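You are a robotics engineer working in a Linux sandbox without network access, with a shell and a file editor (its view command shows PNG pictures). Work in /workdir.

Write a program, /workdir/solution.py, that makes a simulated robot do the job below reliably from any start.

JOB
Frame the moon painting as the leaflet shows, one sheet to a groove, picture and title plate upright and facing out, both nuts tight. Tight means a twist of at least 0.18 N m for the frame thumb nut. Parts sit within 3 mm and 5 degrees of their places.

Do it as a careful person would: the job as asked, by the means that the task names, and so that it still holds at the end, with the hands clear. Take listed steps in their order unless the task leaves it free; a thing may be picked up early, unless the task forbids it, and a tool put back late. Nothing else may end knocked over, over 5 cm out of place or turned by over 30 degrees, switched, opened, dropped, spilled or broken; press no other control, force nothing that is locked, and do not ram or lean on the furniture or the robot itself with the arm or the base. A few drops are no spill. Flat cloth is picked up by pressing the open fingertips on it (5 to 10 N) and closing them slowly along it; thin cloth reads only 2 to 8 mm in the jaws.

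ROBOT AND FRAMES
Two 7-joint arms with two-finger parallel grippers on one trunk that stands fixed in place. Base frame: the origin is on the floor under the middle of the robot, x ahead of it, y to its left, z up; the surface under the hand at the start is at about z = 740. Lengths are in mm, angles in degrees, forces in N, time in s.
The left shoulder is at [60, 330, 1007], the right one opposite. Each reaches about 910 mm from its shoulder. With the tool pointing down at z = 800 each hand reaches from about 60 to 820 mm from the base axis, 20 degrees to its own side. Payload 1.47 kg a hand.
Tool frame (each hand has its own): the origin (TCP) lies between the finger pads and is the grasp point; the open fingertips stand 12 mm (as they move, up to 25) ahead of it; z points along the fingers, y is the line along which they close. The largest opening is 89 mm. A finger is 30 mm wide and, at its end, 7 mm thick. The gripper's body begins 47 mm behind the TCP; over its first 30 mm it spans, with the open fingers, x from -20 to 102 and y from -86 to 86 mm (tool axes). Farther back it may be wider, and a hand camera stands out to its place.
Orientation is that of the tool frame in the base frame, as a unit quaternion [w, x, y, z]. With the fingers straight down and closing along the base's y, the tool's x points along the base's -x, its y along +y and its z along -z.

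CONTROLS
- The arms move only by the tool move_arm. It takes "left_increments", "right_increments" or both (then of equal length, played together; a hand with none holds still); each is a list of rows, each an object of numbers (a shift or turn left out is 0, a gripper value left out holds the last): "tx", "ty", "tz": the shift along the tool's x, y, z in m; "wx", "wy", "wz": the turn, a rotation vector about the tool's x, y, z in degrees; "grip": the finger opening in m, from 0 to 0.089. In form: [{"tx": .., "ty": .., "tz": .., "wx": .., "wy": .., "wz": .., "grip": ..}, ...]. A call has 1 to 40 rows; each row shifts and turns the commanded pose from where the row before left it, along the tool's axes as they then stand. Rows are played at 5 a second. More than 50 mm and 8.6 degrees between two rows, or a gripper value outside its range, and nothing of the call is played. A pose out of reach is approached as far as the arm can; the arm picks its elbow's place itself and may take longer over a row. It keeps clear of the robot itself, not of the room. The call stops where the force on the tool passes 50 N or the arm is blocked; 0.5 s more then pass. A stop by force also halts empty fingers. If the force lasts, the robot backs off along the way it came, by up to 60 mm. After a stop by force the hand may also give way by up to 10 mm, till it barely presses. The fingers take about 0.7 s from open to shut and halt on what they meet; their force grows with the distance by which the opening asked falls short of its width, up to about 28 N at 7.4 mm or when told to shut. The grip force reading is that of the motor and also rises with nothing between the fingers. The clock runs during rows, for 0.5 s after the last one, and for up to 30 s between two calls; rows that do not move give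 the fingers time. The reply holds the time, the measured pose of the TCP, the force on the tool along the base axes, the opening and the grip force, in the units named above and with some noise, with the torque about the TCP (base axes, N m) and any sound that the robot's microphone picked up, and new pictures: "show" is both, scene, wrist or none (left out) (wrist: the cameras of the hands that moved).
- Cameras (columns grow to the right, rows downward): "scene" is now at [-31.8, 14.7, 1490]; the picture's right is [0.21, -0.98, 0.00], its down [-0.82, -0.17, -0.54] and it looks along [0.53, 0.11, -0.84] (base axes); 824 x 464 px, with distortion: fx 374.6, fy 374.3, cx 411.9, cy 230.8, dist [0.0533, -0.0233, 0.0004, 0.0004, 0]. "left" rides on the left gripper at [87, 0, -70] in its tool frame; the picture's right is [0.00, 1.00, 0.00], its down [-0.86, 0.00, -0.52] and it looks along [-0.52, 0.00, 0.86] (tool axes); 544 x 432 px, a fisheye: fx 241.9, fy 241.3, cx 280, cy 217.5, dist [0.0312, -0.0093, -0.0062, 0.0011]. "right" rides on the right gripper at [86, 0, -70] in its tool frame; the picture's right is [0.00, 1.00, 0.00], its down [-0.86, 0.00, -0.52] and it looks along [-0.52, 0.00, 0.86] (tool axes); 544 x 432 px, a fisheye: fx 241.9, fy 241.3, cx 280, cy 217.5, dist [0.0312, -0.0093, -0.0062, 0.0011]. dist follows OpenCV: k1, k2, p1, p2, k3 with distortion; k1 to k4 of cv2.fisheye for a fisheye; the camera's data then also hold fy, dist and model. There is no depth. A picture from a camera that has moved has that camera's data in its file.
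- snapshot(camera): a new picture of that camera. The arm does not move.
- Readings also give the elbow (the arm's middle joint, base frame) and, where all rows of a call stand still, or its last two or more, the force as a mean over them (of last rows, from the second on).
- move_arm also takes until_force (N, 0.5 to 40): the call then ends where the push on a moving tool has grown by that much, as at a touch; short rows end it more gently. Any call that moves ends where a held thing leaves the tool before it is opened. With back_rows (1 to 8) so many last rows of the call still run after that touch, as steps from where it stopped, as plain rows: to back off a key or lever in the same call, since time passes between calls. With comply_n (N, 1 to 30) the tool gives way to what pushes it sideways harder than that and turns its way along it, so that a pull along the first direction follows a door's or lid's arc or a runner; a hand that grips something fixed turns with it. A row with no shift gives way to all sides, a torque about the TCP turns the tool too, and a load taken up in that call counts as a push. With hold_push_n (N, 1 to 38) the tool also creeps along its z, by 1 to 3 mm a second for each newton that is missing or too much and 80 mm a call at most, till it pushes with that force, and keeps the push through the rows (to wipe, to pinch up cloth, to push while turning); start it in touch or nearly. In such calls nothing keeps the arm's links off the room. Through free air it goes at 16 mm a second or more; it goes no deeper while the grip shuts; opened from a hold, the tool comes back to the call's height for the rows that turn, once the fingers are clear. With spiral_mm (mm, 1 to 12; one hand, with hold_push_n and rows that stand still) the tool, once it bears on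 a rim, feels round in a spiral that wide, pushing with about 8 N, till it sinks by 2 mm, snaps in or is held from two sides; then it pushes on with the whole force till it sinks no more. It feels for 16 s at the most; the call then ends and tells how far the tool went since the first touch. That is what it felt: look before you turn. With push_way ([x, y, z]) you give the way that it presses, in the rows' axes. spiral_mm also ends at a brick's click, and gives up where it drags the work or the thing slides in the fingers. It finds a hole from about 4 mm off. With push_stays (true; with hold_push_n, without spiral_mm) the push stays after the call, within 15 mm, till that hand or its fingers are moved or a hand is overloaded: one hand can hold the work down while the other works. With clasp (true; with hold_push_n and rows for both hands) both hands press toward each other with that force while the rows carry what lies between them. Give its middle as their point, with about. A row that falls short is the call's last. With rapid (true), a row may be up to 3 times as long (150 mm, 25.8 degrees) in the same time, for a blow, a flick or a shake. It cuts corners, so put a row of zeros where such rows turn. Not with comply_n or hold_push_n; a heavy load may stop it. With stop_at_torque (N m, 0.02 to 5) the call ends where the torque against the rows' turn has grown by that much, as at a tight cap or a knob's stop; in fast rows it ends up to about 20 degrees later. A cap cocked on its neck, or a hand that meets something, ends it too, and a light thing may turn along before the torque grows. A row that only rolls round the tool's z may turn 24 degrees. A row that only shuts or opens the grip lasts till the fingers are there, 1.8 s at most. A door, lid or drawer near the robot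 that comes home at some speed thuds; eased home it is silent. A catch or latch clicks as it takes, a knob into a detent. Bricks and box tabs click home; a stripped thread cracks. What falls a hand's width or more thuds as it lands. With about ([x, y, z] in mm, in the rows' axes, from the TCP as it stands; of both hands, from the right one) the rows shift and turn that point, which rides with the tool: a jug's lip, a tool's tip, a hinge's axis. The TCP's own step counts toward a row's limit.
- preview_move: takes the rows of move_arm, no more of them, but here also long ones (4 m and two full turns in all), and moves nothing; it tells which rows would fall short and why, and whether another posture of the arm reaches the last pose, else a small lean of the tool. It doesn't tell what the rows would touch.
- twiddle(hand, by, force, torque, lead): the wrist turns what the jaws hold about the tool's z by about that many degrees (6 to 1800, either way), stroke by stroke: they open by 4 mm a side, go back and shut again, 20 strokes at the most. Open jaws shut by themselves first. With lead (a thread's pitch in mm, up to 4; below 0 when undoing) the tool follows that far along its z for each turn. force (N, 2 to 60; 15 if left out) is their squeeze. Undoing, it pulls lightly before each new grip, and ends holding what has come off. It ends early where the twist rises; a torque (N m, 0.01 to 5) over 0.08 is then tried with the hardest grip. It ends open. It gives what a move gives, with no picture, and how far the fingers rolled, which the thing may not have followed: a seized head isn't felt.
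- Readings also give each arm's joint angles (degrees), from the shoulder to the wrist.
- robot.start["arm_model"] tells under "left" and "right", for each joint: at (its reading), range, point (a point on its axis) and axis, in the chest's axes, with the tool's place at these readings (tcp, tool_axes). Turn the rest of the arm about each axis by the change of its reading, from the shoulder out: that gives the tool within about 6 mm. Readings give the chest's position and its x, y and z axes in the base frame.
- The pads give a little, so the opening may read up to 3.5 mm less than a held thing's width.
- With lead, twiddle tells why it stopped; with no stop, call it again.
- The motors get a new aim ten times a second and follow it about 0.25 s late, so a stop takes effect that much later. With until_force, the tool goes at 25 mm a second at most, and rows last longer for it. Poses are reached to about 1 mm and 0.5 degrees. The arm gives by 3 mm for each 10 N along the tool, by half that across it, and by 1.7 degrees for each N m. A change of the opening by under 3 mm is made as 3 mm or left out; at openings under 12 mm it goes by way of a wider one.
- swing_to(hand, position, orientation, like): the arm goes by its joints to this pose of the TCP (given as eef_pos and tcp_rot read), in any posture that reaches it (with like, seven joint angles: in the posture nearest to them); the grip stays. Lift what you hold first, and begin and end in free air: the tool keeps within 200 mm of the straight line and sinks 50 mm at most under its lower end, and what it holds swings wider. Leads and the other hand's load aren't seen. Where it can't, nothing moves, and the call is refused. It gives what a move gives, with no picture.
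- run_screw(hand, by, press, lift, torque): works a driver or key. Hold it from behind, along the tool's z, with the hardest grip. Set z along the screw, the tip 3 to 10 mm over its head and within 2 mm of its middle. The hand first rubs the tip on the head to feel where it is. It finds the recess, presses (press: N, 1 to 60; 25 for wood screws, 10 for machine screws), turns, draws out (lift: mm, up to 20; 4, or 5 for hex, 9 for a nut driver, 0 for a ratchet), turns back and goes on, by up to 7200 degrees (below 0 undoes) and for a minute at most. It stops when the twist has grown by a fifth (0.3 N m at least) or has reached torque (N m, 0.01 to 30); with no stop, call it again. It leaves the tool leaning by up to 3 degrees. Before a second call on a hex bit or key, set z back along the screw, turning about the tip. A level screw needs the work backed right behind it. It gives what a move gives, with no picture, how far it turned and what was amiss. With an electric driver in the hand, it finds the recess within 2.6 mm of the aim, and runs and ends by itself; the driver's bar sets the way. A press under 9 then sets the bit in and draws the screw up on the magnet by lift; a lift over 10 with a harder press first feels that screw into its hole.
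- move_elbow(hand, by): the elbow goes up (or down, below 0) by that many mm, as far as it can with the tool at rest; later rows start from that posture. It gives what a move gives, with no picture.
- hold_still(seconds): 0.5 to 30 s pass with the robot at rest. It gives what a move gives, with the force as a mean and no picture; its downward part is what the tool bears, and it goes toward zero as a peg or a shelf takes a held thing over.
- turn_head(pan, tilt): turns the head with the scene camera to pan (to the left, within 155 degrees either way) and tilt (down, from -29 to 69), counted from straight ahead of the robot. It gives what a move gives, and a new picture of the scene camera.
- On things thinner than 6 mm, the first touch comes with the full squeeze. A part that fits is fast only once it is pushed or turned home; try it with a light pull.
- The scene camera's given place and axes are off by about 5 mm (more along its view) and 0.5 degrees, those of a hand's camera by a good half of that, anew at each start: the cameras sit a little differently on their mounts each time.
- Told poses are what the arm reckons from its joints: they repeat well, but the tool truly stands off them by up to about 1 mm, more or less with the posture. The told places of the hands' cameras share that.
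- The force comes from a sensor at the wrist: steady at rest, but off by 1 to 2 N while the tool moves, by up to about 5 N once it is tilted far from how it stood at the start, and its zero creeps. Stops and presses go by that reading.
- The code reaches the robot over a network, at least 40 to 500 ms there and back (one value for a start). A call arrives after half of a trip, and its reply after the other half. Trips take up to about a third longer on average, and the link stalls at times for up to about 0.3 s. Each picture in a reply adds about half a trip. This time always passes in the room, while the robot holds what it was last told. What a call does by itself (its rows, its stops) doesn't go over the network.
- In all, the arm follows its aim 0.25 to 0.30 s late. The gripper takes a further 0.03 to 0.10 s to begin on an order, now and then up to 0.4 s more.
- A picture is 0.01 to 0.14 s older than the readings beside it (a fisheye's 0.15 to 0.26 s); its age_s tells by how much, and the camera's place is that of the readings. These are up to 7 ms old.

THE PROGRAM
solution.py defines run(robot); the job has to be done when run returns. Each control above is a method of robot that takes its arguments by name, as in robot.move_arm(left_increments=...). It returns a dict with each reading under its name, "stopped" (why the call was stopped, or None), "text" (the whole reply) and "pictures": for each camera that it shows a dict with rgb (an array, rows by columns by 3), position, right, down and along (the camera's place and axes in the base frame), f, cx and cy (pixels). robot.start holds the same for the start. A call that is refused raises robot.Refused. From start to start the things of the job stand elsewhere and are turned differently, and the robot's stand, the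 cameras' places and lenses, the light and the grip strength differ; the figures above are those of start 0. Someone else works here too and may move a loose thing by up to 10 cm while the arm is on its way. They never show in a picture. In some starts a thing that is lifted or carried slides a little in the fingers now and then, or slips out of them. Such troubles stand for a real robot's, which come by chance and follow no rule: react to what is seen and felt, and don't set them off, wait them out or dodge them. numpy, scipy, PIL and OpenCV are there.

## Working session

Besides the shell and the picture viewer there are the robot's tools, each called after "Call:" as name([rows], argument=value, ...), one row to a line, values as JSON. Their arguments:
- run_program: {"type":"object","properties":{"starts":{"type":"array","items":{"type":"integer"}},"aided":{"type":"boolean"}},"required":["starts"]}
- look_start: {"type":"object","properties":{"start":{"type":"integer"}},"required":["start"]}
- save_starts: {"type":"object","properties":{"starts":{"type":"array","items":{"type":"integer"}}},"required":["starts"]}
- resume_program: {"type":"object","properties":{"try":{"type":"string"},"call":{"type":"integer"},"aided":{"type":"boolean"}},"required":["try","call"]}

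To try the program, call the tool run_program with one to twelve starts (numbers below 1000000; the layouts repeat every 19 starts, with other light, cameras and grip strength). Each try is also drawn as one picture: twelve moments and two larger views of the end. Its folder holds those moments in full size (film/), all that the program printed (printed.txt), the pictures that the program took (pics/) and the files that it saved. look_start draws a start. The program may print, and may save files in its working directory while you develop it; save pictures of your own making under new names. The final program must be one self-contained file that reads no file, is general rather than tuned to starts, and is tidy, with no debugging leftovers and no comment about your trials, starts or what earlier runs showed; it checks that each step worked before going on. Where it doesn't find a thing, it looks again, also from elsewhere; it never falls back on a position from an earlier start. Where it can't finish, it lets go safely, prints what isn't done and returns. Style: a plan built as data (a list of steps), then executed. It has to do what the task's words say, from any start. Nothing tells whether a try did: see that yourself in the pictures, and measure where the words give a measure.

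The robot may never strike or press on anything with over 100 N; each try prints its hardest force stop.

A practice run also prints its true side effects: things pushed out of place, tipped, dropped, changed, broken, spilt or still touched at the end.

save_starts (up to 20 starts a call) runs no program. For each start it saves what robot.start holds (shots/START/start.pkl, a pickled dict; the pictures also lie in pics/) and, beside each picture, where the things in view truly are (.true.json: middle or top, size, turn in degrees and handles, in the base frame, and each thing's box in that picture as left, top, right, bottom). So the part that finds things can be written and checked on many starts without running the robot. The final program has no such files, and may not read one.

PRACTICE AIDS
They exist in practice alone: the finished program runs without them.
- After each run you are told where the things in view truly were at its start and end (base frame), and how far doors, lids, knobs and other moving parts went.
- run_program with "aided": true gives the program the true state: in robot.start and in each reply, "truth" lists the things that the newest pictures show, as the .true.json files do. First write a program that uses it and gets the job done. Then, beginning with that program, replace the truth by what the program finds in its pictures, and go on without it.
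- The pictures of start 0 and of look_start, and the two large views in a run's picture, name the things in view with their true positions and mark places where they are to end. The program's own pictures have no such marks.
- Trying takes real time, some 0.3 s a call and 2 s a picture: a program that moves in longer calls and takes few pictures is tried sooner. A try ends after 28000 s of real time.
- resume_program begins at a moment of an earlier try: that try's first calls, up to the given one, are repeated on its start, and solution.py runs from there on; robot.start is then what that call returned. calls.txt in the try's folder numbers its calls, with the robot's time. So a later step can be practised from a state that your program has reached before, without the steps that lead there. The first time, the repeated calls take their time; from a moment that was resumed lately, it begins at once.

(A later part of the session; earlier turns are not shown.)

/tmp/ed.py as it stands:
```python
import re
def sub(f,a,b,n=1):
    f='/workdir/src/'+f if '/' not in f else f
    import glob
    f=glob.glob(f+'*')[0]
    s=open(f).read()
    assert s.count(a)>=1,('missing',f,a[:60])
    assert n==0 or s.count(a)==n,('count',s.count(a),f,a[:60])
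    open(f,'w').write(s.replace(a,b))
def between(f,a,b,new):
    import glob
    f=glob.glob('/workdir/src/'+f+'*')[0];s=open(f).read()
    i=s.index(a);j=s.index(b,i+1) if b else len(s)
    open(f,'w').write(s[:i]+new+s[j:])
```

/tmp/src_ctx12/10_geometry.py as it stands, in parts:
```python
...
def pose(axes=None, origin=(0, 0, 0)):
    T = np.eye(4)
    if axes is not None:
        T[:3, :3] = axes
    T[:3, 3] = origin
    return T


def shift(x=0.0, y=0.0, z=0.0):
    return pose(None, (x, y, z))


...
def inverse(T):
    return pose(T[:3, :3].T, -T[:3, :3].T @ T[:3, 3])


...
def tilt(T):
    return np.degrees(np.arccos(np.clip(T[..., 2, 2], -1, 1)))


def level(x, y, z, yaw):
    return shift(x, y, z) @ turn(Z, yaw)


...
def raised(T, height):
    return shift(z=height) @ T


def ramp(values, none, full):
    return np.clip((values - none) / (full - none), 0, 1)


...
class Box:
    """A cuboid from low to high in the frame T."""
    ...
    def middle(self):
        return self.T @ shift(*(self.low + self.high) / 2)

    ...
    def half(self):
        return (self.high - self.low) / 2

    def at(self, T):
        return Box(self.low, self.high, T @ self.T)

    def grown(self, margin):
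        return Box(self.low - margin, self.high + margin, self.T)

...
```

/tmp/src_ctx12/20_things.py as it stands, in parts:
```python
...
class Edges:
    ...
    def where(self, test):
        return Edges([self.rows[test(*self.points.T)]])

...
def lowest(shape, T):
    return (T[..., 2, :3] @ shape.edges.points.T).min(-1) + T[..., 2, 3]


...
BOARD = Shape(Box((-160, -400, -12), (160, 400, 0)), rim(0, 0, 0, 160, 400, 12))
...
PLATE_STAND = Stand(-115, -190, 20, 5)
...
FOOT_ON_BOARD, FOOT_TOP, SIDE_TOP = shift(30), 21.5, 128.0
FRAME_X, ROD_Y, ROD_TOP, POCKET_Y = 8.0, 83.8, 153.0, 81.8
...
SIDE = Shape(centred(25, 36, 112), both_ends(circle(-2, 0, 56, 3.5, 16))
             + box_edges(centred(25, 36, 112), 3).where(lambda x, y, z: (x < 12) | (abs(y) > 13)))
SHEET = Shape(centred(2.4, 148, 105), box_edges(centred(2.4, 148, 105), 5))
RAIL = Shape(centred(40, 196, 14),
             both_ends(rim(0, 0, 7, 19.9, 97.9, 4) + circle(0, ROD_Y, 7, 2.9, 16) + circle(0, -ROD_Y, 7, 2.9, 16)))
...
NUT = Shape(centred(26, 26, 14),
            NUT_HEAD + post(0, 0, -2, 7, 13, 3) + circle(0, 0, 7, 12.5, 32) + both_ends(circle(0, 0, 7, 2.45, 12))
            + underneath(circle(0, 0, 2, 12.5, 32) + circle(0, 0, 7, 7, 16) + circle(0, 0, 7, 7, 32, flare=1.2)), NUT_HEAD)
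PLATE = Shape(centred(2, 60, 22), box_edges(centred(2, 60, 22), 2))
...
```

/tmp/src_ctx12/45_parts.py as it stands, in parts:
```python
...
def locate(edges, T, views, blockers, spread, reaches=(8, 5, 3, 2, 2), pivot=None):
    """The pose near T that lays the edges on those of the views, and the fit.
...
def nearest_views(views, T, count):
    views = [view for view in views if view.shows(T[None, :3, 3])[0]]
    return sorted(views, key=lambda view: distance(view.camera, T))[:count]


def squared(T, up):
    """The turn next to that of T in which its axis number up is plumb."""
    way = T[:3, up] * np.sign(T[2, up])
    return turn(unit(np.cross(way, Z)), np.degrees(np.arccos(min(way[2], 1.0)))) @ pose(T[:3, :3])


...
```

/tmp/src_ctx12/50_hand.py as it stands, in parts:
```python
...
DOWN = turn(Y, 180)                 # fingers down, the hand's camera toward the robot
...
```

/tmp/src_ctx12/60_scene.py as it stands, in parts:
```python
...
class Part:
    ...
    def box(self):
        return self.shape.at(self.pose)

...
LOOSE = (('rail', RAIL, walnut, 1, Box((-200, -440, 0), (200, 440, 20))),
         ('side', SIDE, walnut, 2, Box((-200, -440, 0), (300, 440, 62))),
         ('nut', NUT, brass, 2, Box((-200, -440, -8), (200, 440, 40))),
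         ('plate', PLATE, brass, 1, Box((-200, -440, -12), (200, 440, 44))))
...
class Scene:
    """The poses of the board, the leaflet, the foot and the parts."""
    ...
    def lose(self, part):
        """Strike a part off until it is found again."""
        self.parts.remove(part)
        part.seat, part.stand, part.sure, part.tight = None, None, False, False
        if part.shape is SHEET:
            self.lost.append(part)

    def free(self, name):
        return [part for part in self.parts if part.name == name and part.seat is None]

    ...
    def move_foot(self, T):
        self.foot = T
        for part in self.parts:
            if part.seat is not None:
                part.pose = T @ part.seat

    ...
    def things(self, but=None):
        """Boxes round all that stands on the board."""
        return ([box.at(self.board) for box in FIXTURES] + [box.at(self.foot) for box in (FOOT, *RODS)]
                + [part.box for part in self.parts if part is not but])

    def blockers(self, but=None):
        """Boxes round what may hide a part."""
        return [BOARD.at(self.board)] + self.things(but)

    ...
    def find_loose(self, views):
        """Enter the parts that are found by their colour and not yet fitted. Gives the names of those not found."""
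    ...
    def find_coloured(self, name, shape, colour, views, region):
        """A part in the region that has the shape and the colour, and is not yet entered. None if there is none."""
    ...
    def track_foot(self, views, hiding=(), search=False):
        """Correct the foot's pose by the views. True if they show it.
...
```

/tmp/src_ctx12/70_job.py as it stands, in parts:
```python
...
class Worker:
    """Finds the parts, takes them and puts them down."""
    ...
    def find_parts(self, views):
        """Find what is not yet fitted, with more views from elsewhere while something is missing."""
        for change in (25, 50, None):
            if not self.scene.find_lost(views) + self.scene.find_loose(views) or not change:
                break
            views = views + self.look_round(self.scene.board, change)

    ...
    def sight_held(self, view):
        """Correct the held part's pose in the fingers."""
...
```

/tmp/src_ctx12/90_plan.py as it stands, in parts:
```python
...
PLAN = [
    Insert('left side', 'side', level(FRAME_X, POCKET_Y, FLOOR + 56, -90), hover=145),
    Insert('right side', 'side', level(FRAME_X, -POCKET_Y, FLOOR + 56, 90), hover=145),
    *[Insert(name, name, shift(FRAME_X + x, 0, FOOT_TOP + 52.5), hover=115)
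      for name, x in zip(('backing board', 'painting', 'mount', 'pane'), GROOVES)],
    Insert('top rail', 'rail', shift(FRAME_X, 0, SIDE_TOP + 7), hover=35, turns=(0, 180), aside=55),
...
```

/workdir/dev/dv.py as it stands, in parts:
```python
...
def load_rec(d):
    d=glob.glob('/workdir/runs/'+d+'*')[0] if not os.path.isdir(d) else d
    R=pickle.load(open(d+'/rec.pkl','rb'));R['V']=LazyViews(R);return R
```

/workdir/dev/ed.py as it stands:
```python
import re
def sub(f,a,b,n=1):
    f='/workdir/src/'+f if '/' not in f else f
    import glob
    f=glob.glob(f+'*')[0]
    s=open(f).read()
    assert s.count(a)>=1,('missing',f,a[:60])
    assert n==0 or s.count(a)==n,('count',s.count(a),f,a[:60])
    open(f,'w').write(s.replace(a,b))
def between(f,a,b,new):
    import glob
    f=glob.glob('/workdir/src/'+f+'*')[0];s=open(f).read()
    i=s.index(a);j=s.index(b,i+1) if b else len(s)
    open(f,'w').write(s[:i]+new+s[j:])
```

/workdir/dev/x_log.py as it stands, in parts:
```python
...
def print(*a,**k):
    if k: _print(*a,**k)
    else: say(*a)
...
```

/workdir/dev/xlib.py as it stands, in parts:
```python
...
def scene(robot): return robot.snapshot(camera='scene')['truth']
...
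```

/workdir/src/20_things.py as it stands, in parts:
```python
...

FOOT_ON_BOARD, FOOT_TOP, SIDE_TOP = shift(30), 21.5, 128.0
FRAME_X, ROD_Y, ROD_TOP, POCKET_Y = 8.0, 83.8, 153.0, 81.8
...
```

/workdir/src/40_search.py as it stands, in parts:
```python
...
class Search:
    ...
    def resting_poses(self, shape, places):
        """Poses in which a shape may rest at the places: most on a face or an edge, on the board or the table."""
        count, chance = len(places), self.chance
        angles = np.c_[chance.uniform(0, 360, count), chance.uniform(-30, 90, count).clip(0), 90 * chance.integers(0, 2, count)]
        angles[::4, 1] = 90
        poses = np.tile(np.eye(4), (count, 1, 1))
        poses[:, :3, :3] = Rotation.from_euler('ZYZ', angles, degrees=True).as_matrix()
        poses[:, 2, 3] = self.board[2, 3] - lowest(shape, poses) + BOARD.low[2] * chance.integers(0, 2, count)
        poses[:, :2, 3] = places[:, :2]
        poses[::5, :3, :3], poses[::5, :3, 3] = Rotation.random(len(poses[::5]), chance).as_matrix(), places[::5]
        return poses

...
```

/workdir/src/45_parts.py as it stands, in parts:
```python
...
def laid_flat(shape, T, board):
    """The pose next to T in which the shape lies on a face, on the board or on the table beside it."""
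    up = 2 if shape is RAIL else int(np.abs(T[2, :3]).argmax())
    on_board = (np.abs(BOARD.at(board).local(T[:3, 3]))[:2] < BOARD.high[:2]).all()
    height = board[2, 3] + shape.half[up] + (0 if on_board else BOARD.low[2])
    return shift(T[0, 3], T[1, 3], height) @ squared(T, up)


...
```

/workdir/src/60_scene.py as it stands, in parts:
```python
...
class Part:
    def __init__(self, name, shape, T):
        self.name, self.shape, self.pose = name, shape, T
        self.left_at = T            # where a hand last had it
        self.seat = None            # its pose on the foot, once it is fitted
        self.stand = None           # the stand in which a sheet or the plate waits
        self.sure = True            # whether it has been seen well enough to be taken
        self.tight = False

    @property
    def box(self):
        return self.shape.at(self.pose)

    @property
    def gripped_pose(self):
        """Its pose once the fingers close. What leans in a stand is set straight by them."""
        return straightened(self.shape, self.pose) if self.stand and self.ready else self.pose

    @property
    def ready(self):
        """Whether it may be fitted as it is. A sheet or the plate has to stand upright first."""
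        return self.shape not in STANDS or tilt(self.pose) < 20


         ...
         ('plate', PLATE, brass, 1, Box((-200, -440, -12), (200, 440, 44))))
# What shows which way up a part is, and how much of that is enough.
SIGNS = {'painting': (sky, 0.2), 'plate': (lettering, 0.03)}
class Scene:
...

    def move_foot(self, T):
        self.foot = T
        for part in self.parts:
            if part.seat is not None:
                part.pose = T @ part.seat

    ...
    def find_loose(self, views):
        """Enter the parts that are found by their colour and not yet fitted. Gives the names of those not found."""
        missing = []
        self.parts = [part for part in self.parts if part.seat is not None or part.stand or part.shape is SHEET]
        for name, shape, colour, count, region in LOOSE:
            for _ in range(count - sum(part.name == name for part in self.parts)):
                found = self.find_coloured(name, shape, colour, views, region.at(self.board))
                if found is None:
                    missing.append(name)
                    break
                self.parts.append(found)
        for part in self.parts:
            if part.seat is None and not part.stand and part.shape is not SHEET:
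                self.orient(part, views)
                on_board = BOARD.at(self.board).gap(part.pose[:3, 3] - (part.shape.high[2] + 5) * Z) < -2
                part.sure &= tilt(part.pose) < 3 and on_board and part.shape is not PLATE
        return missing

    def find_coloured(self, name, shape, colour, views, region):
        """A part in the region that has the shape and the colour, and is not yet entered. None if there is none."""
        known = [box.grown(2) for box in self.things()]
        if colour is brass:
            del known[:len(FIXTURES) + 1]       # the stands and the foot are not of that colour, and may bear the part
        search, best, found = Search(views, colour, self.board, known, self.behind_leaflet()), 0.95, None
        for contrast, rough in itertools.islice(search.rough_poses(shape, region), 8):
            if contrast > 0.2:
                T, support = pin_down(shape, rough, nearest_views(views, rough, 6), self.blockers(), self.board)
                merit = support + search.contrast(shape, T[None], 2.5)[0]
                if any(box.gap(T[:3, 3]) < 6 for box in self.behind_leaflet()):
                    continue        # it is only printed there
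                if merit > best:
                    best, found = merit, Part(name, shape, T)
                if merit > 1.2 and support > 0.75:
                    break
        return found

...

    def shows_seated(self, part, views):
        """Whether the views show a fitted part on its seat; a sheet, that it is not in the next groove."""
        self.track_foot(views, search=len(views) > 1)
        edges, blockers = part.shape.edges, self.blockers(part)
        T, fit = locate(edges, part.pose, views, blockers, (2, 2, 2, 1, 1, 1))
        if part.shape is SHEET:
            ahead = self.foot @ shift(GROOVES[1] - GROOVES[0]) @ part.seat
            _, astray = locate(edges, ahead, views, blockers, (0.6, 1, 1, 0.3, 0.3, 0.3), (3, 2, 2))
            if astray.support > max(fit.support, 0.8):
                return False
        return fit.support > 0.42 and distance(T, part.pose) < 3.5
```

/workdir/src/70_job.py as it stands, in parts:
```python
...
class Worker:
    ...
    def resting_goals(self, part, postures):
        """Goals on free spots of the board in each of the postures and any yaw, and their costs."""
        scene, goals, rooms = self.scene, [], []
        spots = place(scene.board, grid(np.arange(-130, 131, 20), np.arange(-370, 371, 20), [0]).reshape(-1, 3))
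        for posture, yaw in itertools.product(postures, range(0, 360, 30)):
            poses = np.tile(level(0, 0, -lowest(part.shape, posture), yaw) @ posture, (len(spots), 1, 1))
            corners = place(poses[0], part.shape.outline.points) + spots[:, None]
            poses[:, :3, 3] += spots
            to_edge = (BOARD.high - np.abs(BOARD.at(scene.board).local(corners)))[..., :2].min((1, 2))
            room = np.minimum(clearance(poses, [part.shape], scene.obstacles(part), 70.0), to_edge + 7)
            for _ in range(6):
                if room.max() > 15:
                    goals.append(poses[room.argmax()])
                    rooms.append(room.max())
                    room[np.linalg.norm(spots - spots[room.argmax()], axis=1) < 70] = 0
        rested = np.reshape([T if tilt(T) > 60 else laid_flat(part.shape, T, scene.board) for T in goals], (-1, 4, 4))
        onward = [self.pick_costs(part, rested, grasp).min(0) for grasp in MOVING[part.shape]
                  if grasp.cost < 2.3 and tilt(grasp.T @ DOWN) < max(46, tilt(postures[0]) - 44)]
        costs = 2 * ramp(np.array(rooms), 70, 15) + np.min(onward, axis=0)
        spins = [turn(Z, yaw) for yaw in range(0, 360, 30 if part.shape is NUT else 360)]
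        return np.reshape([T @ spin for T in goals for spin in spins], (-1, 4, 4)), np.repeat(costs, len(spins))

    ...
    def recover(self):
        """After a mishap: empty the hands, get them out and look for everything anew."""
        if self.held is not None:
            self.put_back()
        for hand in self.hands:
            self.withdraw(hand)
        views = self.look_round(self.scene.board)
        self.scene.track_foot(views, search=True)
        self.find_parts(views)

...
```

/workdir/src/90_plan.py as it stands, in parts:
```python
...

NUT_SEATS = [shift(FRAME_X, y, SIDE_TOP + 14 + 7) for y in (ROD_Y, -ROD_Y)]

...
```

```bash
cd /workdir && cat dev/dv.py dev/t_near.py dev/x_log.py
```

```text
import sys,glob,json,pickle,os
src=''.join(open(f).read() for f in sorted(glob.glob(os.environ.get('SRC','/workdir/src')+'/*.py')))
exec(compile(src,'src','exec'))
_View=View
class View(_View):
    def __init__(s,picture,mount=None,opening=None,tool=None):
        if mount is not None and tool is None: tool=camera_pose(picture)@inverse(mount.told)
        _View.__init__(s,picture,mount,opening,tool);s.opening=opening
np.set_printoptions(precision=2,suppress=True,linewidth=170)
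def loadpic(png):
    d=json.load(open(png.replace('.png','.json')));d['rgb']=cv2.imread(png)[:,:,::-1].copy();return d
def qpose(r,h):
    q=r[h+'_tcp_rot'];return pose(Rotation.from_quat([q[1],q[2],q[3],q[0]]).as_matrix(),r[h+'_eef_pos'])
def tile(ims,cols):
    H=max(i.shape[0] for i in ims);W=max(i.shape[1] for i in ims)
    rows=(len(ims)+cols-1)//cols
    M=np.zeros((rows*H,cols*W,3),np.uint8)
    for k,i in enumerate(ims):
        if i.ndim==2: i=np.dstack([i]*3)
        M[k//cols*H:k//cols*H+i.shape[0],k%cols*W:k%cols*W+i.shape[1]]=i
    return M
def draw(view,terms=(),x=None,sc=2,crop=None,pts=None):
    im=cv2.resize(view.rgb[:,:,::-1],None,fx=sc,fy=sc,interpolation=cv2.INTER_CUBIC)
    for t in terms:
        if t.view is not view: continue
        px=view.pixels(place(t.where(x),t.points));m=t.misses(x)
        for p,mm,s in zip(px,m,t.strength):
            c=(0,255,0) if abs(mm)<0.9 and s>0.3 else (0,0,255)
            cv2.circle(im,tuple(int(round(a)) for a in (p+0.5)*sc-0.5),1 if sc>1.5 else 0,c,-1)
    if pts is not None:
        for p in view.project(pts): cv2.circle(im,tuple(int(round(a)) for a in (p+0.5)*sc-0.5),1 if sc>1.5 else 0,(255,0,255),-1)
    if crop: im=im[int(crop[1]*sc):int(crop[3]*sc),int(crop[0]*sc):int(crop[2]*sc)]
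    return im
def ortho(view,T,ur,vr,sc=10,gr=5,gamma=0.7):
    U,V=np.meshgrid(np.arange(ur[0],ur[1],1/sc),np.arange(vr[0],vr[1],1/sc))
    m=view.project(place(T,np.stack([U,V,0*U],-1))).astype(np.float32)
    im=cv2.remap(view.rgb,m[...,0],m[...,1],cv2.INTER_CUBIC)[:,:,::-1].copy()
    im=(255*(im/255.)**gamma).astype(np.uint8)
    if gr:
        for a in np.arange(np.ceil(ur[0]/gr)*gr,ur[1],gr):
            for b in np.arange(np.ceil(vr[0]/gr)*gr,vr[1],gr):
                cv2.circle(im,(int(round((a-ur[0])*sc)),int(round((b-vr[0])*sc))),1,(0,255,0),-1)
            cv2.putText(im,'%d'%a,(int((a-ur[0])*sc)-6,10),0,0.35,(0,255,255),1)
        for b in np.arange(np.ceil(vr[0]/gr)*gr,vr[1],gr): cv2.putText(im,'%d'%b,(0,int((b-vr[0])*sc)+4),0,0.35,(0,255,255),1)
    return im
def load_survey(d):
    S=pickle.load(open(d+'/survey.pkl','rb'))
    Ms={}
    for h,T in S['mounts'].items():
        m=Mount.__new__(Mount);m.told=T;m.error=np.eye(4);Ms[h]=m
    V=[View(p,Ms.get(h),o) for h,p,o in S['views']]
    return V,Ms,S['truth']
def tpose(t,dy=90): return level(*t['centre'],t['yaw']+dy)
def named(tr,n): return [t for t in tr if t['name']==n]
def P4(a): return level(a[0],a[1],a[2],a[3])
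def edge_offsets(terms,x,minn=20,tol=1.8):
    import collections
    acc=collections.defaultdict(list)
    for t in terms:
        m=t.misses(x);T=t.where(x);base=t.view.pixels(place(T,t.points))
        D=np.stack([((t.view.pixels(place(T,t.points+0.1*e))-base)*t.normals).sum(1)/0.1 for e in np.eye(3)],1)
        for p,mm,dd,s in zip(t.points,m,D,t.strength):
            ax=np.abs(dd).argmin() if np.abs(dd).min()<0.02 else None
            i=np.abs(t.edges.rows[:,:3]-p).sum(1).argmin(); ax=np.abs(t.edges.rows[i,3:6]).argmax()
            if s>.5 and abs(mm)<tol: acc[(getattr(t,'tag',''),'xyz'[ax],tuple(float(round(v,2)) for v in np.delete(p,ax)))].append(np.r_[np.delete(dd,ax),-mm])
    for k in sorted(acc):
        a=np.array(acc[k])
        if len(a)<minn: continue
        w=np.ones(len(a))
        for it in range(5):
            N=a[:,:2].T@(a[:,:2]*w[:,None])+0.3*np.eye(2);s=np.linalg.solve(N,a[:,:2].T@(w*a[:,2]));r=a[:,:2]@s-a[:,2];w=1/(1+(r/0.5)**2)
        print(k,len(a),'->',np.array(k[2])+s,'+-',0.4*np.sqrt(np.diag(np.linalg.inv(N))),'rms %.2f'%np.median(np.abs(r)))
def layout(s):
    th={}
    for c in ['scene','left','right']:
        for t in json.load(open(f'/workdir/shots/{s%19}/pics/000_{c}.true.json'))['things']: th[(t['name'],tuple(t['centre']))]=t
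    return list(th.values())
_ls=load_survey
def load_survey(d):
    V,Ms,_=_ls(d);return V,Ms,layout(int(d.split('start')[1]))
SURVEYS={int(d.split('start')[1]):d for d in sorted(glob.glob('/workdir/runs/02[12]_start*'))}
def calibrated(s,redo=False):
    d=SURVEYS[s];V,Ms,tr=load_survey(d);W=[v for v in V if v.mount]
    if redo or not os.path.exists(d+'/cal.pkl'):
        B0=find_board(W);B,F,sup=calibrate(W,B0)
        pickle.dump((B,F,sup,{k:m.error for k,m in Ms.items()},B0),open(d+'/cal.pkl','wb'))
    B,F,sup,E,B0=pickle.load(open(d+'/cal.pkl','rb'))
    for k in E: Ms[k].error=E[k]
    return dict(V=W,Ms=Ms,tr=tr,B=B,F=F,sup=sup,B0=B0,scene=V[0])
def xyz(T): return np.r_[T[:3,3],heading(T[:3,0])]
def why(w,part,T,opening,heights):
    poses=[backed_off(T,h) for h in heights];boxes=gripper_boxes(opening);obs=w.scene.obstacles(part)+w.scene.grounds()
    g=np.array([[clearance(poses,[b],[o]).min() for o in obs] for b in boxes]);i,j=np.unravel_index(g.argmin(),g.shape)
    return 'gap %.1f box %d vs %s at %s'%(g.min(),i,(2*obs[j].half).round(),(inverse(w.scene.board)@obs[j].middle)[:3,3].round())
class LazyViews:
    def __init__(s,R): s.R=R;s.Ms={};s.c={}
    def __len__(s): return len(s.R['pics'])
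    def __getitem__(s,n):
        if isinstance(n,slice): return [s[i] for i in range(*n.indices(len(s)))]
        if n not in s.c:
            if len(s.c)>40: s.c.pop(next(iter(s.c)))
            p=s.R['pics'][n]
            if p['hand'] not in s.Ms:
                m=Mount.__new__(Mount);m.told=p['told'];m.error=s.R['errors'][p['hand']];s.Ms[p['hand']]=m
            pic=dict(p['picture']);pic['rgb']=cv2.imdecode(pic['rgb'],1)
            v=View(pic,s.Ms[p['hand']],p['opening'],p.get('tool'));v.n=n;v.truth=p['truth'];v.why=p['why'];v.t=p['t'];v.hand=p['hand'];s.c[n]=v
        return s.c[n]
def load_rec(d):
    d=glob.glob('/workdir/runs/'+d+'*')[0] if not os.path.isdir(d) else d
    R=pickle.load(open(d+'/rec.pkl','rb'));R['V']=LazyViews(R);return R
from dv import *
import re,time
rng=np.random.default_rng(0)
for run in sys.argv[1:]:
    d=glob.glob('/workdir/runs/'+run+'*')[0]
    lines=[l for l in open(d+'/log.txt') if 'NEAR nut' in l]
    if not lines: continue
    R=load_rec(d);V=R['V'];B=R['board']
    for l in lines:
        ns=eval(re.search(r'v (\[[^\]]*\])',l).group(1));views=[V[n] for n in ns]
        at=place(B,np.array(re.search(r'at \[([^\]]*)\]',l).group(1).split(),float))
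        ts=[t for v in views for t in v.truth if 'nut' in t['name'] and np.linalg.norm(at-t['centre'])<20]
        if not ts: continue
        t=ts[0];sc=Scene(B);sc.move_foot(R['foot']);sc.leaflet=R['leaflet']
        p=Part('nut',NUT,shift(*(t['centre']+rng.normal(0,(5,5,1)))));sc.parts.append(p);t0=time.time()
        r=sc.find_near(p,views);e=p.pose[:3,3]-t['centre'];old=int(re.search(r'tilt (\d+)',l).group(1))
        bad=abs(tilt(p.pose)-t['tilt'])>6 or np.linalg.norm(e[:2])>2.2
        if bad or t['tilt']>3: print(run,ns[0],r,'tilt %.0f (was %d) /%d'%(tilt(p.pose),old,t['tilt']),'head %.0f/%.0f'%(heading(p.pose[:3,2]),t['yaw']),e,'%.1fs'%(time.time()-t0),'BAD'*int(bad),flush=True)


import pickle, sys, time, traceback
np.set_printoptions(precision=1,suppress=True,linewidth=200)
LOG=open('log.txt','w');ALL=open('all.txt','w');PICS=[];REC=[];CALLS=[0];W=[];T0=time.time()
def log(*a): print('[%d]'%CALLS[0],*a,file=LOG,flush=True)
_print=print
def say(*a): _print(*a); _print('[%d] SAY'%CALLS[0],*a,file=LOG,flush=True)
def print(*a,**k):
    if k: _print(*a,**k)
    else: say(*a)
_call=Hand.call
def call(self,control,**k):
    try: return _call(self,control,**k)
    finally:
        CALLS[0]+=1;r=self.reply;rows=k.get(self.name+'_increments',[])
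        _print(CALLS[0],self.name[0],sys._getframe(2).f_code.co_name,sys._getframe(3).f_code.co_name,len(rows),np.round(self.pose[:3,3],1).tolist(),np.round(turn_vector(self.pose@DOWN),2).tolist(),self.reading('joint angles').round().tolist(),file=ALL,flush=True)
        if r.get('stopped') or r.get('sound') or control!='move_arm' or 'until_force' in k or 'hold_push_n' in k or 'stop_at_torque' in k or np.linalg.norm(self.reading('contact_force'))>5 or self.reading('elbow')[2]<1000 or any('grip' in q for q in rows):
            log('  t%.0f'%r['t'],self.name[0],control[:4],len(rows),' '.join('%s=%s'%(q[:6],k[q]) for q in k if 'increments' not in q and q not in('hand','push_way','position','orientation')),'p',self.pose[:3,3],'F',self.reading('contact_force'),'T',self.reading('wrist_torque').round(2).tolist(),'op',self.opening,'elb %.0f'%self.reading('elbow')[2],(r.get('stopped') or '').replace('the force on the tool changed by as much as was asked','TOUCH').replace(' (left hand)','').replace(' (right hand)','').split('; the commanded')[0][:150],r.get('sound') or '')
Hand.call=call
_look=Hand.look
def look(self):
    v=_look(self);v.n=len(PICS);v.truth=self.reply.get('truth') or [];v.hand=self.name
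    PICS.append(dict(hand=self.name,picture=v.picture,opening=self.opening,tool=v.tool,truth=v.truth,told=self.mount.told,error=self.mount.error.copy(),why=sys._getframe(1).f_code.co_name,t=self.reply['t']));return v
Hand.look=look
SHAPES={'SIDE':SIDE,'RAIL':RAIL,'NUT':NUT,'SHEET':SHEET,'PLATE':PLATE,'FOOT':FOOT}
_locate=locate
def locate(edges,T,views,blockers,spread,reaches=(8,5,3,2,2),pivot=None):
    R,fit=_locate(edges,T,views,blockers,spread,reaches,pivot);who=sys._getframe(1).f_code.co_name
    if who=='fit_from': who='foot/'+sys._getframe(2+(sys._getframe(2).f_code.co_name=='<listcomp>')+1).f_code.co_name
    if who not in('pin_down','find_flat') and views:
        name=next((n for n,s in SHAPES.items() if s.edges is edges),'FOOT' if who.startswith('foot') else 'other');d=inverse(T)@R;e=''
        C=R@shift(z=77) if name=='FOOT' else R
        ts=[t for t in getattr(views[-1],'truth',[]) if np.linalg.norm(C[:3,3]-t['centre'])<25 and 'board' not in t['name'][8:] or t['name']=='backing board' and np.linalg.norm(C[:3,3]-t['centre'])<25]
        if ts:
            t=min(ts,key=lambda t:np.linalg.norm(C[:3,3]-t['centre']));e='err %s tilt %.1f/%d'%(C[:3,3]-t['centre'],min(tilt(R),180-tilt(R)),t['tilt'])
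        if who=='in_stand' or sys._getframe(2).f_code.co_name=='in_stand': STAND.append((R,fit.support,fit.count,e))
        elif who=='sight_held': HELD.append((R,fit.support,fit.count,e))
        else: log(who,name,'v',[v.n for v in views if hasattr(v,'n')][:3],'sup %.2f n %d'%(fit.support,fit.count),'d',(R-T)[:3,3],'%.1f'%angle(R,T),e)
        REC.append(dict(who=who,name=name,rows=edges.rows if name in('other','FOOT') and edges is not FRAME_EDGES else None,T=T,R=R,views=[getattr(v,'n',-1) for v in views],blockers=[(b.low,b.high,b.T) for b in blockers],spread=spread,reaches=reaches,pivot=pivot,support=fit.support))
    return R,fit
HELD=[]
_sh=Worker.sight_held
def sight_held(self,view,*a):
    HELD.clear();old=self.held
    try: return _sh(self,view,*a)
    finally:
        R=view.tool@self.held;h=min(HELD,key=lambda h:distance(h[0],R)+angle(h[0],R));d=self.held@inverse(old)
        log('held v',view.n,'sup %.2f n %d x%d'%(h[1],h[2],len(HELD)),'d',(self.held-old)[:3,3],turn_vector(d),h[3])
Worker.sight_held=sight_held
STAND=[]
_is=Scene.in_stand
def in_stand(self,part,views):
    STAND.clear();T,s=_is(self,part,views);h=max(STAND,key=lambda h:h[1])
    log('stand',part.name,[v.n for v in views][:3],'sup',[round(h[1],2) for h in STAND],'d',(T-part.pose)[:3,3],h[3]);return T,s
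Scene.in_stand=in_stand
_bp=Insert.bearing_point
def bearing_point(self,w,free):
    r=_bp(self,w,free);log('BEARS %.0f'%r,(w.move.hand.wrench-free).round(2).tolist());return r
Insert.bearing_point=bearing_point
_lo=Insert.lower
def lower(self,w,seat):
    r=_lo(self,w,seat);h=w.move.hand;log('LOWER',self.name,r,'aim',(seat-self.seat)[:2,3],'at',(inverse(w.scene.foot)@h.pose@w.held-self.seat)[:3,3],'turn',turn_vector(h.pose@w.held@inverse(w.scene.foot@seat)));return r
Insert.lower=lower
_take=Worker.take
def take(self,m):
    log('TAKE',m.part.name,m.hand.name,'lean %.0f>%.0f'%(tilt(m.pick@DOWN),tilt(m.stops[-1]@DOWN)),'slant %.0f op %.0f'%(angle(m.grasp.T,m.grasp.entry),m.grasp.opening),'feels'*m.grasp.feels,'w',m.grasp.width,'cost %.1f'%m.grasp.cost,'at',(inverse(self.scene.board)@m.part.pose)[:3,3],'tilt %.0f'%tilt(m.part.pose),'to',(inverse(self.scene.board)@m.goal)[:3,3],'t%.0f'%tilt(m.goal),'cpu %.0f'%time.process_time());return _take(self,m)
Worker.take=take
_fl=Scene.find_loose
def find_loose(self,views):
    r=_fl(self,views);log('FOUND',[(p.name,(inverse(self.board)@p.pose)[:3,3].round().tolist(),round(float(tilt(p.pose))),bool(p.sure)) for p in self.parts if p.seat is None and p.shape is not SHEET and not p.stand],'missing',r);return r
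Scene.find_loose=find_loose
TN={'backing board':'backing board','painting':'moon painting','mount':'window mount','pane':'acrylic pane','plate':'title plate'}
_ff=Scene.find_flat
def find_flat(self,part,views,scatters=()):
    T0=part.pose;r=_ff(self,part,views,scatters);t=[t for v in views for t in v.truth if t['name']==TN[part.name]]
    log('FLAT',part.name,r,'v',[v.n for v in views],'at',(inverse(self.board)@part.pose)[:3,3],'normal %.0f'%np.degrees(np.arccos(abs(part.pose[2,0]))),'stand'*bool(part.stand),t and 'err %s tilt %.0f/%d'%(part.pose[:3,3]-t[0]['centre'],tilt(part.pose),t[0]['tilt']))
    REC.append(dict(who='flat',name=part.name,T=T0,R=part.pose,views=[v.n for v in views],found=r));return r
Scene.find_flat=find_flat
_of=Scene.orient_flat
def orient_flat(self,part,views):
    _of(self,part,views);t=[t for v in views for t in v.truth if t['name']==TN[part.name]]
    if part.name in SIGNS: log('ORIENT',part.name,[round(float(SIGNS[part.name][0](v,part.pose,self.board)),2) for v in views if unit(part.pose[:3,3]-v.eye)@part.pose[:3,0]>0.3],'tilt %.0f/%s'%(tilt(part.pose),t and t[0]['tilt']),'facing %.1f'%(part.pose[:3,0]@self.board[:3,0]))
Scene.orient_flat=orient_flat
_ch=Worker.choose
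def choose(self,parts,*a,**k):
    m=_ch(self,parts,*a,**k)
    if m is None and parts:
        log('NO MOVE',parts[0].name,len(a[1]));REC.append(dict(who='nomove',name=parts[0].name,views=[],foot=self.scene.foot,parts=[(p.name,p.pose,p.seat,p is parts[0]) for p in self.scene.parts]))
    return m
Worker.choose=choose
_fn=Scene.find_near
def find_near(self,part,views):
    r=_fn(self,part,views);ts=[t for v in views for t in v.truth if np.linalg.norm(part.pose[:3,3]-t['centre'])<20]
    t=ts and min(ts,key=lambda t:np.linalg.norm(part.pose[:3,3]-t['centre']))
    log('NEAR',part.name,bool(r),'v',[v.n for v in views],'at',(inverse(self.board)@part.pose)[:3,3],'tilt %.0f'%tilt(part.pose),t and 'err %s /%d'%(part.pose[:3,3]-t['centre'],t['tilt']));return r
Scene.find_near=find_near
_init=Worker.__init__
def init(self,robot): _init(self,robot);W.append(self)
Worker.__init__=init
_run=run
def run(robot):
    try: _run(robot)
    except Exception: _print(traceback.format_exc()[-700:]);log(traceback.format_exc())
    sc=W[0].scene
    for p in PICS:
        p['picture']=dict(p['picture']);p['picture']['rgb']=cv2.imencode('.png',np.ascontiguousarray(p['picture']['rgb']))[1]
    pickle.dump(dict(pics=PICS,rec=REC,errors={h.name:h.mount.error for h in W[0].hands},board=sc and sc.board,foot=sc and sc.foot,leaflet=sc and sc.leaflet),open('rec.pkl','wb'))
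    log('END real %.0f cpu %.0f pics %d'%(time.time()-T0,time.process_time(),len(PICS)))
```

```bash
cd /workdir && python3 - <<'EOF'
exec(open('/workdir/dev/ed.py').read())
sub('20_',"FOOT_ON_BOARD, FOOT_TOP, SIDE_TOP = shift(30), 21.5, 128.0","FOOT_ON_BOARD, FOOT_TOP, SIDE_TOP, RAIL_TOP = shift(30), 21.5, 128.0, 142.0")
sub('40_','''        """Poses in which a shape may rest at the places: most on a face or an edge, on the board or the table."""''',
 '''        """Poses in which a shape may rest at the places: most on a face or an edge, on the frame, board or table."""''')
sub('40_','''        poses[:, 2, 3] = self.board[2, 3] - lowest(shape, poses) + BOARD.low[2] * chance.integers(0, 2, count)
''','''        grounds = np.where(places[:, 2] > self.board[2, 3] + SIDE_TOP, RAIL_TOP, BOARD.low[2] * chance.integers(0, 2, count))
        poses[:, 2, 3] = self.board[2, 3] + grounds - lowest(shape, poses)
''')
sub('45_','''lies on a face, on the board or on the table beside it."""''','''lies on a face: on the frame, the board or the table beside it."""''')
sub('45_','''    height = board[2, 3] + shape.half[up] + (0 if on_board else BOARD.low[2])
    return shift(T[0, 3], T[1, 3], height) @ squared(T, up)''','''    ground = RAIL_TOP if T[2, 3] > board[2, 3] + RAIL_TOP else 0 if on_board else BOARD.low[2]
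    return shift(T[0, 3], T[1, 3], board[2, 3] + ground + shape.half[up]) @ squared(T, up)''')
sub('60_','''# What shows which way up''','''OVER_RAIL = Box((FRAME_X - 24, -102, RAIL_TOP), (FRAME_X + 24, 102, RAIL_TOP + 26))
# What shows which way up''')
sub('60_','''        for name, shape, colour, count, region in LOOSE:
            for _ in range(count - sum(part.name == name for part in self.parts)):
                found = self.find_coloured(name, shape, colour, views, region.at(self.board))
                if found is None:
''','''        railed = any(part.shape is RAIL for part in self.parts)
        for name, shape, colour, count, region in LOOSE:
            regions = [region.at(self.board)] + [OVER_RAIL.at(self.foot)] * railed
            for _ in range(count - sum(part.name == name for part in self.parts)):
                found = next(filter(None, (self.find_coloured(name, shape, colour, views, box) for box in regions)), None)
                if found is None:
''')
sub('60_','''        known = [box.grown(2) for box in self.things()]
        if colour is brass:
''','''        known = [box.grown(2) for box in self.things()]
        if region.middle[2, 3] > self.board[2, 3] + SIDE_TOP:       # up there only the nuts are in the way
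            known = [part.box.grown(2) for part in self.parts if part.shape is NUT]
        elif colour is brass:
''')
sub('60_','''    def shows_seated(self, part, views):''','''    def check_sides(self, views):
        """Strike off a side that has left its seat, and with it the sheets that it held."""
        fitted = [part for part in self.parts if part.seat is not None]
        for side in [part for part in fitted if part.shape is SIDE]:
            near = nearest_views(views, side.pose, 6)
            if locate(SIDE.edges, side.pose, near, self.blockers(side), (2, 2, 2, 1, 1, 1))[1].support < 0.45:
                for part in fitted:
                    if part is side or part.shape is SHEET and part.seat is not None:
                        self.lose(part)

    def shows_seated(self, part, views):''')
sub('70_','''        self.scene.track_foot(views, search=True)
        self.find_parts(views)''','''        if self.scene.track_foot(views, search=True):
            self.scene.check_sides(views)
        self.find_parts(views)''')
sub('70_','''        costs = 2 * ramp(np.array(rooms), 70, 15) + np.min(onward, axis=0)
''','''        ways = np.linalg.norm((rested - part.pose)[:, :2, 3], axis=1)
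        costs = 2 * ramp(np.array(rooms), 70, 15) + np.min(onward, axis=0) + ways / 200
''')
sub('80_',"shift(FRAME_X, y, SIDE_TOP + 14 + 7)","shift(FRAME_X, y, RAIL_TOP + 7)")
EOF
cat > dev/t_top.py <<'EOF'
from dv import *
import time
for run in sys.argv[1:]:
    d=glob.glob('/workdir/runs/'+run+'*')[0];R=load_rec(d);V=R['V'];B=R['board']
    ns=[n for n,p in enumerate(R['pics']) if p['why']=='look_round'][12:]
    for n in [n for n in ns if n-1 not in ns][:6]:
        views=[V[k] for k in range(n,n+12) if k in ns]
        tr={(t['name'],tuple(t['centre'])):t for v in views for t in v.truth};f=[t for t in tr.values() if 'foot' in t['name']][0]
        sc=Scene(B);sc.leaflet=R['leaflet'];sc.move_foot(level(*f['centre'][:2],B[2,3],f['yaw']+90))
        if not any('rail' in t['name'] and t['centre'][2]>870 for t in tr.values()): continue
        for st in PLAN[:7]:
            p=Part(st.name,{'side':SIDE,'rail':RAIL}.get(st.name,SHEET),sc.foot@st.seat);p.seat=st.seat;sc.parts.append(p)
        p=Part('plate',PLATE,raised(sc.slots[PLATE_STAND],11));p.stand=PLATE_STAND;sc.parts.append(p)
        sc.track_foot(views);t0=time.time();sc.check_sides(views);k=len(sc.parts);miss=sc.find_loose(views)
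        print(run,n,'parts',k,'missing',miss,'%.0fs'%(time.time()-t0))
        nuts=[t for t in tr.values() if 'nut' in t['name']]
        for t in nuts: print('    true',(inverse(sc.foot)@shift(*t['centre']))[:3,3],t['tilt'])
        for p in sc.free('nut'):
            t=min(nuts,key=lambda t:np.linalg.norm(p.pose[:3,3]-t['centre']))
            print('    found err',p.pose[:3,3]-t['centre'],'tilt %.0f/%d'%(tilt(p.pose),t['tilt']),p.sure,flush=True)
EOF
cd dev && python3 t_top.py 041_start87 041_start82
```

```text
041_start87 78 parts 8 missing [] 10s
    true [ 11.64  62.49 149.56] 0
    true [ 100.04 -106.89    7.57] 0
    found err [-0.15  0.03 -0.8 ] tilt 0/0 True
    found err [-0.17 -0.24 -0.26] tilt 0/0 False
041_start87 128 parts 8 missing [] 10s
    true [ 13.95  61.55 149.45] 0
    true [  99.85 -106.54    7.6 ] 0
    found err [-0.5  -0.25 -0.83] tilt 0/0 True
    found err [-0.44  0.17 -0.24] tilt 0/0 False
041_start87 178 parts 8 missing [] 4s
    true [ 14.38  62.39 149.4 ] 0
    true [  99.49 -107.5     7.56] 0
    found err [-0.93  0.28 -0.74] tilt 0/0 True
    found err [ 0.34 -0.18 -0.13] tilt 0/0 False
041_start87 228 parts 8 missing [] 4s
    true [ 15.84  62.29 149.29] 0
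    true [  98.01 -107.45    7.49] 0
    found err [-0.48 -0.34 -0.67] tilt 0/0 True
    found err [ 0.24 -0.24 -0.21] tilt 0/0 False
041_start87 279 parts 8 missing [] 4s
    true [ 18.78  62.05 149.36] 0
    true [  97.75 -107.07    7.51] 0
    found err [-0.86  0.4  -0.78] tilt 0/0 True
    found err [-0.03  0.16 -0.26] tilt 0/0 False
041_start82 102 parts 8 missing ['nut'] 9s
    true [  8.07  83.79 148.52] 0
    true [-349.01 -147.13 -699.6 ] 0
    found err [ 0.08 -0.2   0.65] tilt 0/0 FalseTraceback (most recent call last):
  File "<stdin>", line 52, in <module>
  File "<string>", line 7, in sub
AssertionError: ('missing', '/workdir/src/80_steps.py', 'shift(FRAME_X, y, SIDE_TOP + 14 + 7)')
```

```bash
cd /workdir && python3 - <<'EOF'
exec(open('/workdir/dev/ed.py').read())
sub('90_',"shift(FRAME_X, y, SIDE_TOP + 14 + 7)","shift(FRAME_X, y, RAIL_TOP + 7)")
sub('60_','''        railed = any(part.shape is RAIL for part in self.parts)
''','')
sub('60_',"[OVER_RAIL.at(self.foot)] * railed","[OVER_RAIL.at(self.foot)] * self.closed")
sub('60_','''    def move_foot(self, T):''','''    @property
    def closed(self):
        """Whether the rail is on the frame."""
        return any(part.shape is RAIL and part.seat is not None for part in self.parts)

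    def move_foot(self, T):''')
sub('70_',"if self.scene.track_foot(views, search=True):","if self.scene.track_foot(views, search=True) and not self.scene.closed:")
EOF
cat > dev/t_heldnut2.py <<'EOF'
from dv import *
import types
rows=[]
for d in sorted(glob.glob('/workdir/runs/038*')+glob.glob('/workdir/runs/041*')):
    R=load_rec(d);V=R['V'];seen=set()
    for r in R['rec']:
        if r.get('name')!='NUT' or r['who']!='sight_held' or r['views'][0] in seen: continue
        seen.add(r['views'][0])
        if len(seen)>8: break
        v=V[r['views'][0]];ts=[t for t in v.truth if 'nut' in t['name'] and np.linalg.norm(r['T'][:3,3]-t['centre'])<15]
        if not ts: continue
        bl=[Box(*b) for b in r['blockers']]
        w=Worker.__new__(Worker);w.move=types.SimpleNamespace(part=types.SimpleNamespace(shape=NUT));w.scene=types.SimpleNamespace(blockers=lambda p:bl)
        w.held=inverse(v.tool)@r['T'];w.sight_held(v);T=v.tool@w.held;A=v.tool[:3,:3].T
        e0=r['T'][:3,3]-ts[0]['centre'];e=T[:3,3]-ts[0]['centre']
        rows.append(np.r_[(A@e0)[:2],e0[2],(A@e)[:2],e[2]])
        if abs(e0[2])>2.2 or abs(e[2])>2.2 or np.linalg.norm(e[:2])>1.6: print(d[-7:],v.n,'lean %2.0f'%tilt(v.tool@DOWN),'before',e0,'after',e,flush=True)
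rows=np.array(rows);print(len(rows),'median',np.median(rows,0),'sd',rows.std(0))
EOF
cd dev && python3 t_heldnut2.py
```

```text
start67 64 lean 15 before [-0.39 -3.42 -0.13] after [ 0.07 -1.67 -0.13]
start70 48 lean  0 before [ 0.47  3.88 -0.4 ] after [ 0.03  2.21 -0.4 ]
start70 55 lean  1 before [ 0.45  1.5  -0.39] after [ 0.28  1.58 -0.39]
start73 80 lean  0 before [ 1.29  2.31 -0.38] after [ 0.74  1.91 -0.38]
start73 81 lean  1 before [ 0.79  1.99 -0.55] after [ 0.47  2.3  -0.55]
start73 82 lean  0 before [ 0.25  2.01 -0.92] after [ 0.29  1.98 -0.92]
start73 83 lean  1 before [ 0.55  1.77 -0.85] after [ 0.31  2.33 -0.85]
start73 89 lean 14 before [1.09 3.37 0.79] after [1.86 2.85 0.79]
start74 74 lean  0 before [0.21 1.4  0.95] after [-1.07  1.61  0.95]
start76 92 lean  0 before [-2.26  4.33 -0.45] after [-1.99  1.44 -0.45]
start76 93 lean  0 before [-1.47  0.78 -0.63] after [-1.56  0.55 -0.63]
start76 94 lean  1 before [-1.44  0.81 -0.42] after [-1.51  0.83 -0.42]
start76 95 lean  1 before [-1.65  1.38  0.32] after [-1.68  1.34  0.32]
start76 96 lean  1 before [-1.83  1.23  0.1 ] after [-1.87  1.25  0.1 ]
start76 97 lean  1 before [-2.17  0.5  -0.07] after [-2.15  0.57 -0.07]
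start77 88 lean  0 before [ 0.61 -3.42 -0.5 ] after [ 0.61 -1.87 -0.5 ]
start77 90 lean  0 before [ 0.94 -1.47 -0.67] after [ 0.88 -1.46 -0.67]
start78 84 lean 15 before [-1.21 -0.76 -1.05] after [-0.94 -1.32 -1.05]
start81 116 lean 29 before [-1.64  0.12  0.77] after [-1.97  0.25  0.77]
start87 60 lean  0 before [0.02 0.77 5.49] after [-0.11  0.07 -0.36]
start87 61 lean  0 before [ 0.23 -0.33  6.09] after [-0.   -1.02  0.4 ]
start87 62 lean  0 before [-0.28 -0.23  5.79] after [-0.53 -0.93  0.29]
start87 63 lean  0 before [-0.58 -0.13  6.19] after [-0.81 -0.83  0.73]
start87 64 lean  0 before [-0.08  0.47  5.89] after [-0.35 -0.23  0.19]
start87 65 lean  0 before [ 0.5  -0.82  5.29] after [ 0.26 -1.52  0.1 ]
start87 66 lean  0 before [-0.15 -0.05  5.79] after [-0.4  -0.75  0.62]
start87 67 lean  0 before [-0.19 -0.03  6.19] after [-0.46 -0.73  1.05]
71 median [-0.9   0.14 -0.03 -0.49  0.24 -0.04] sd [1.25 0.73 1.98 1.07 0.67 0.63]
```

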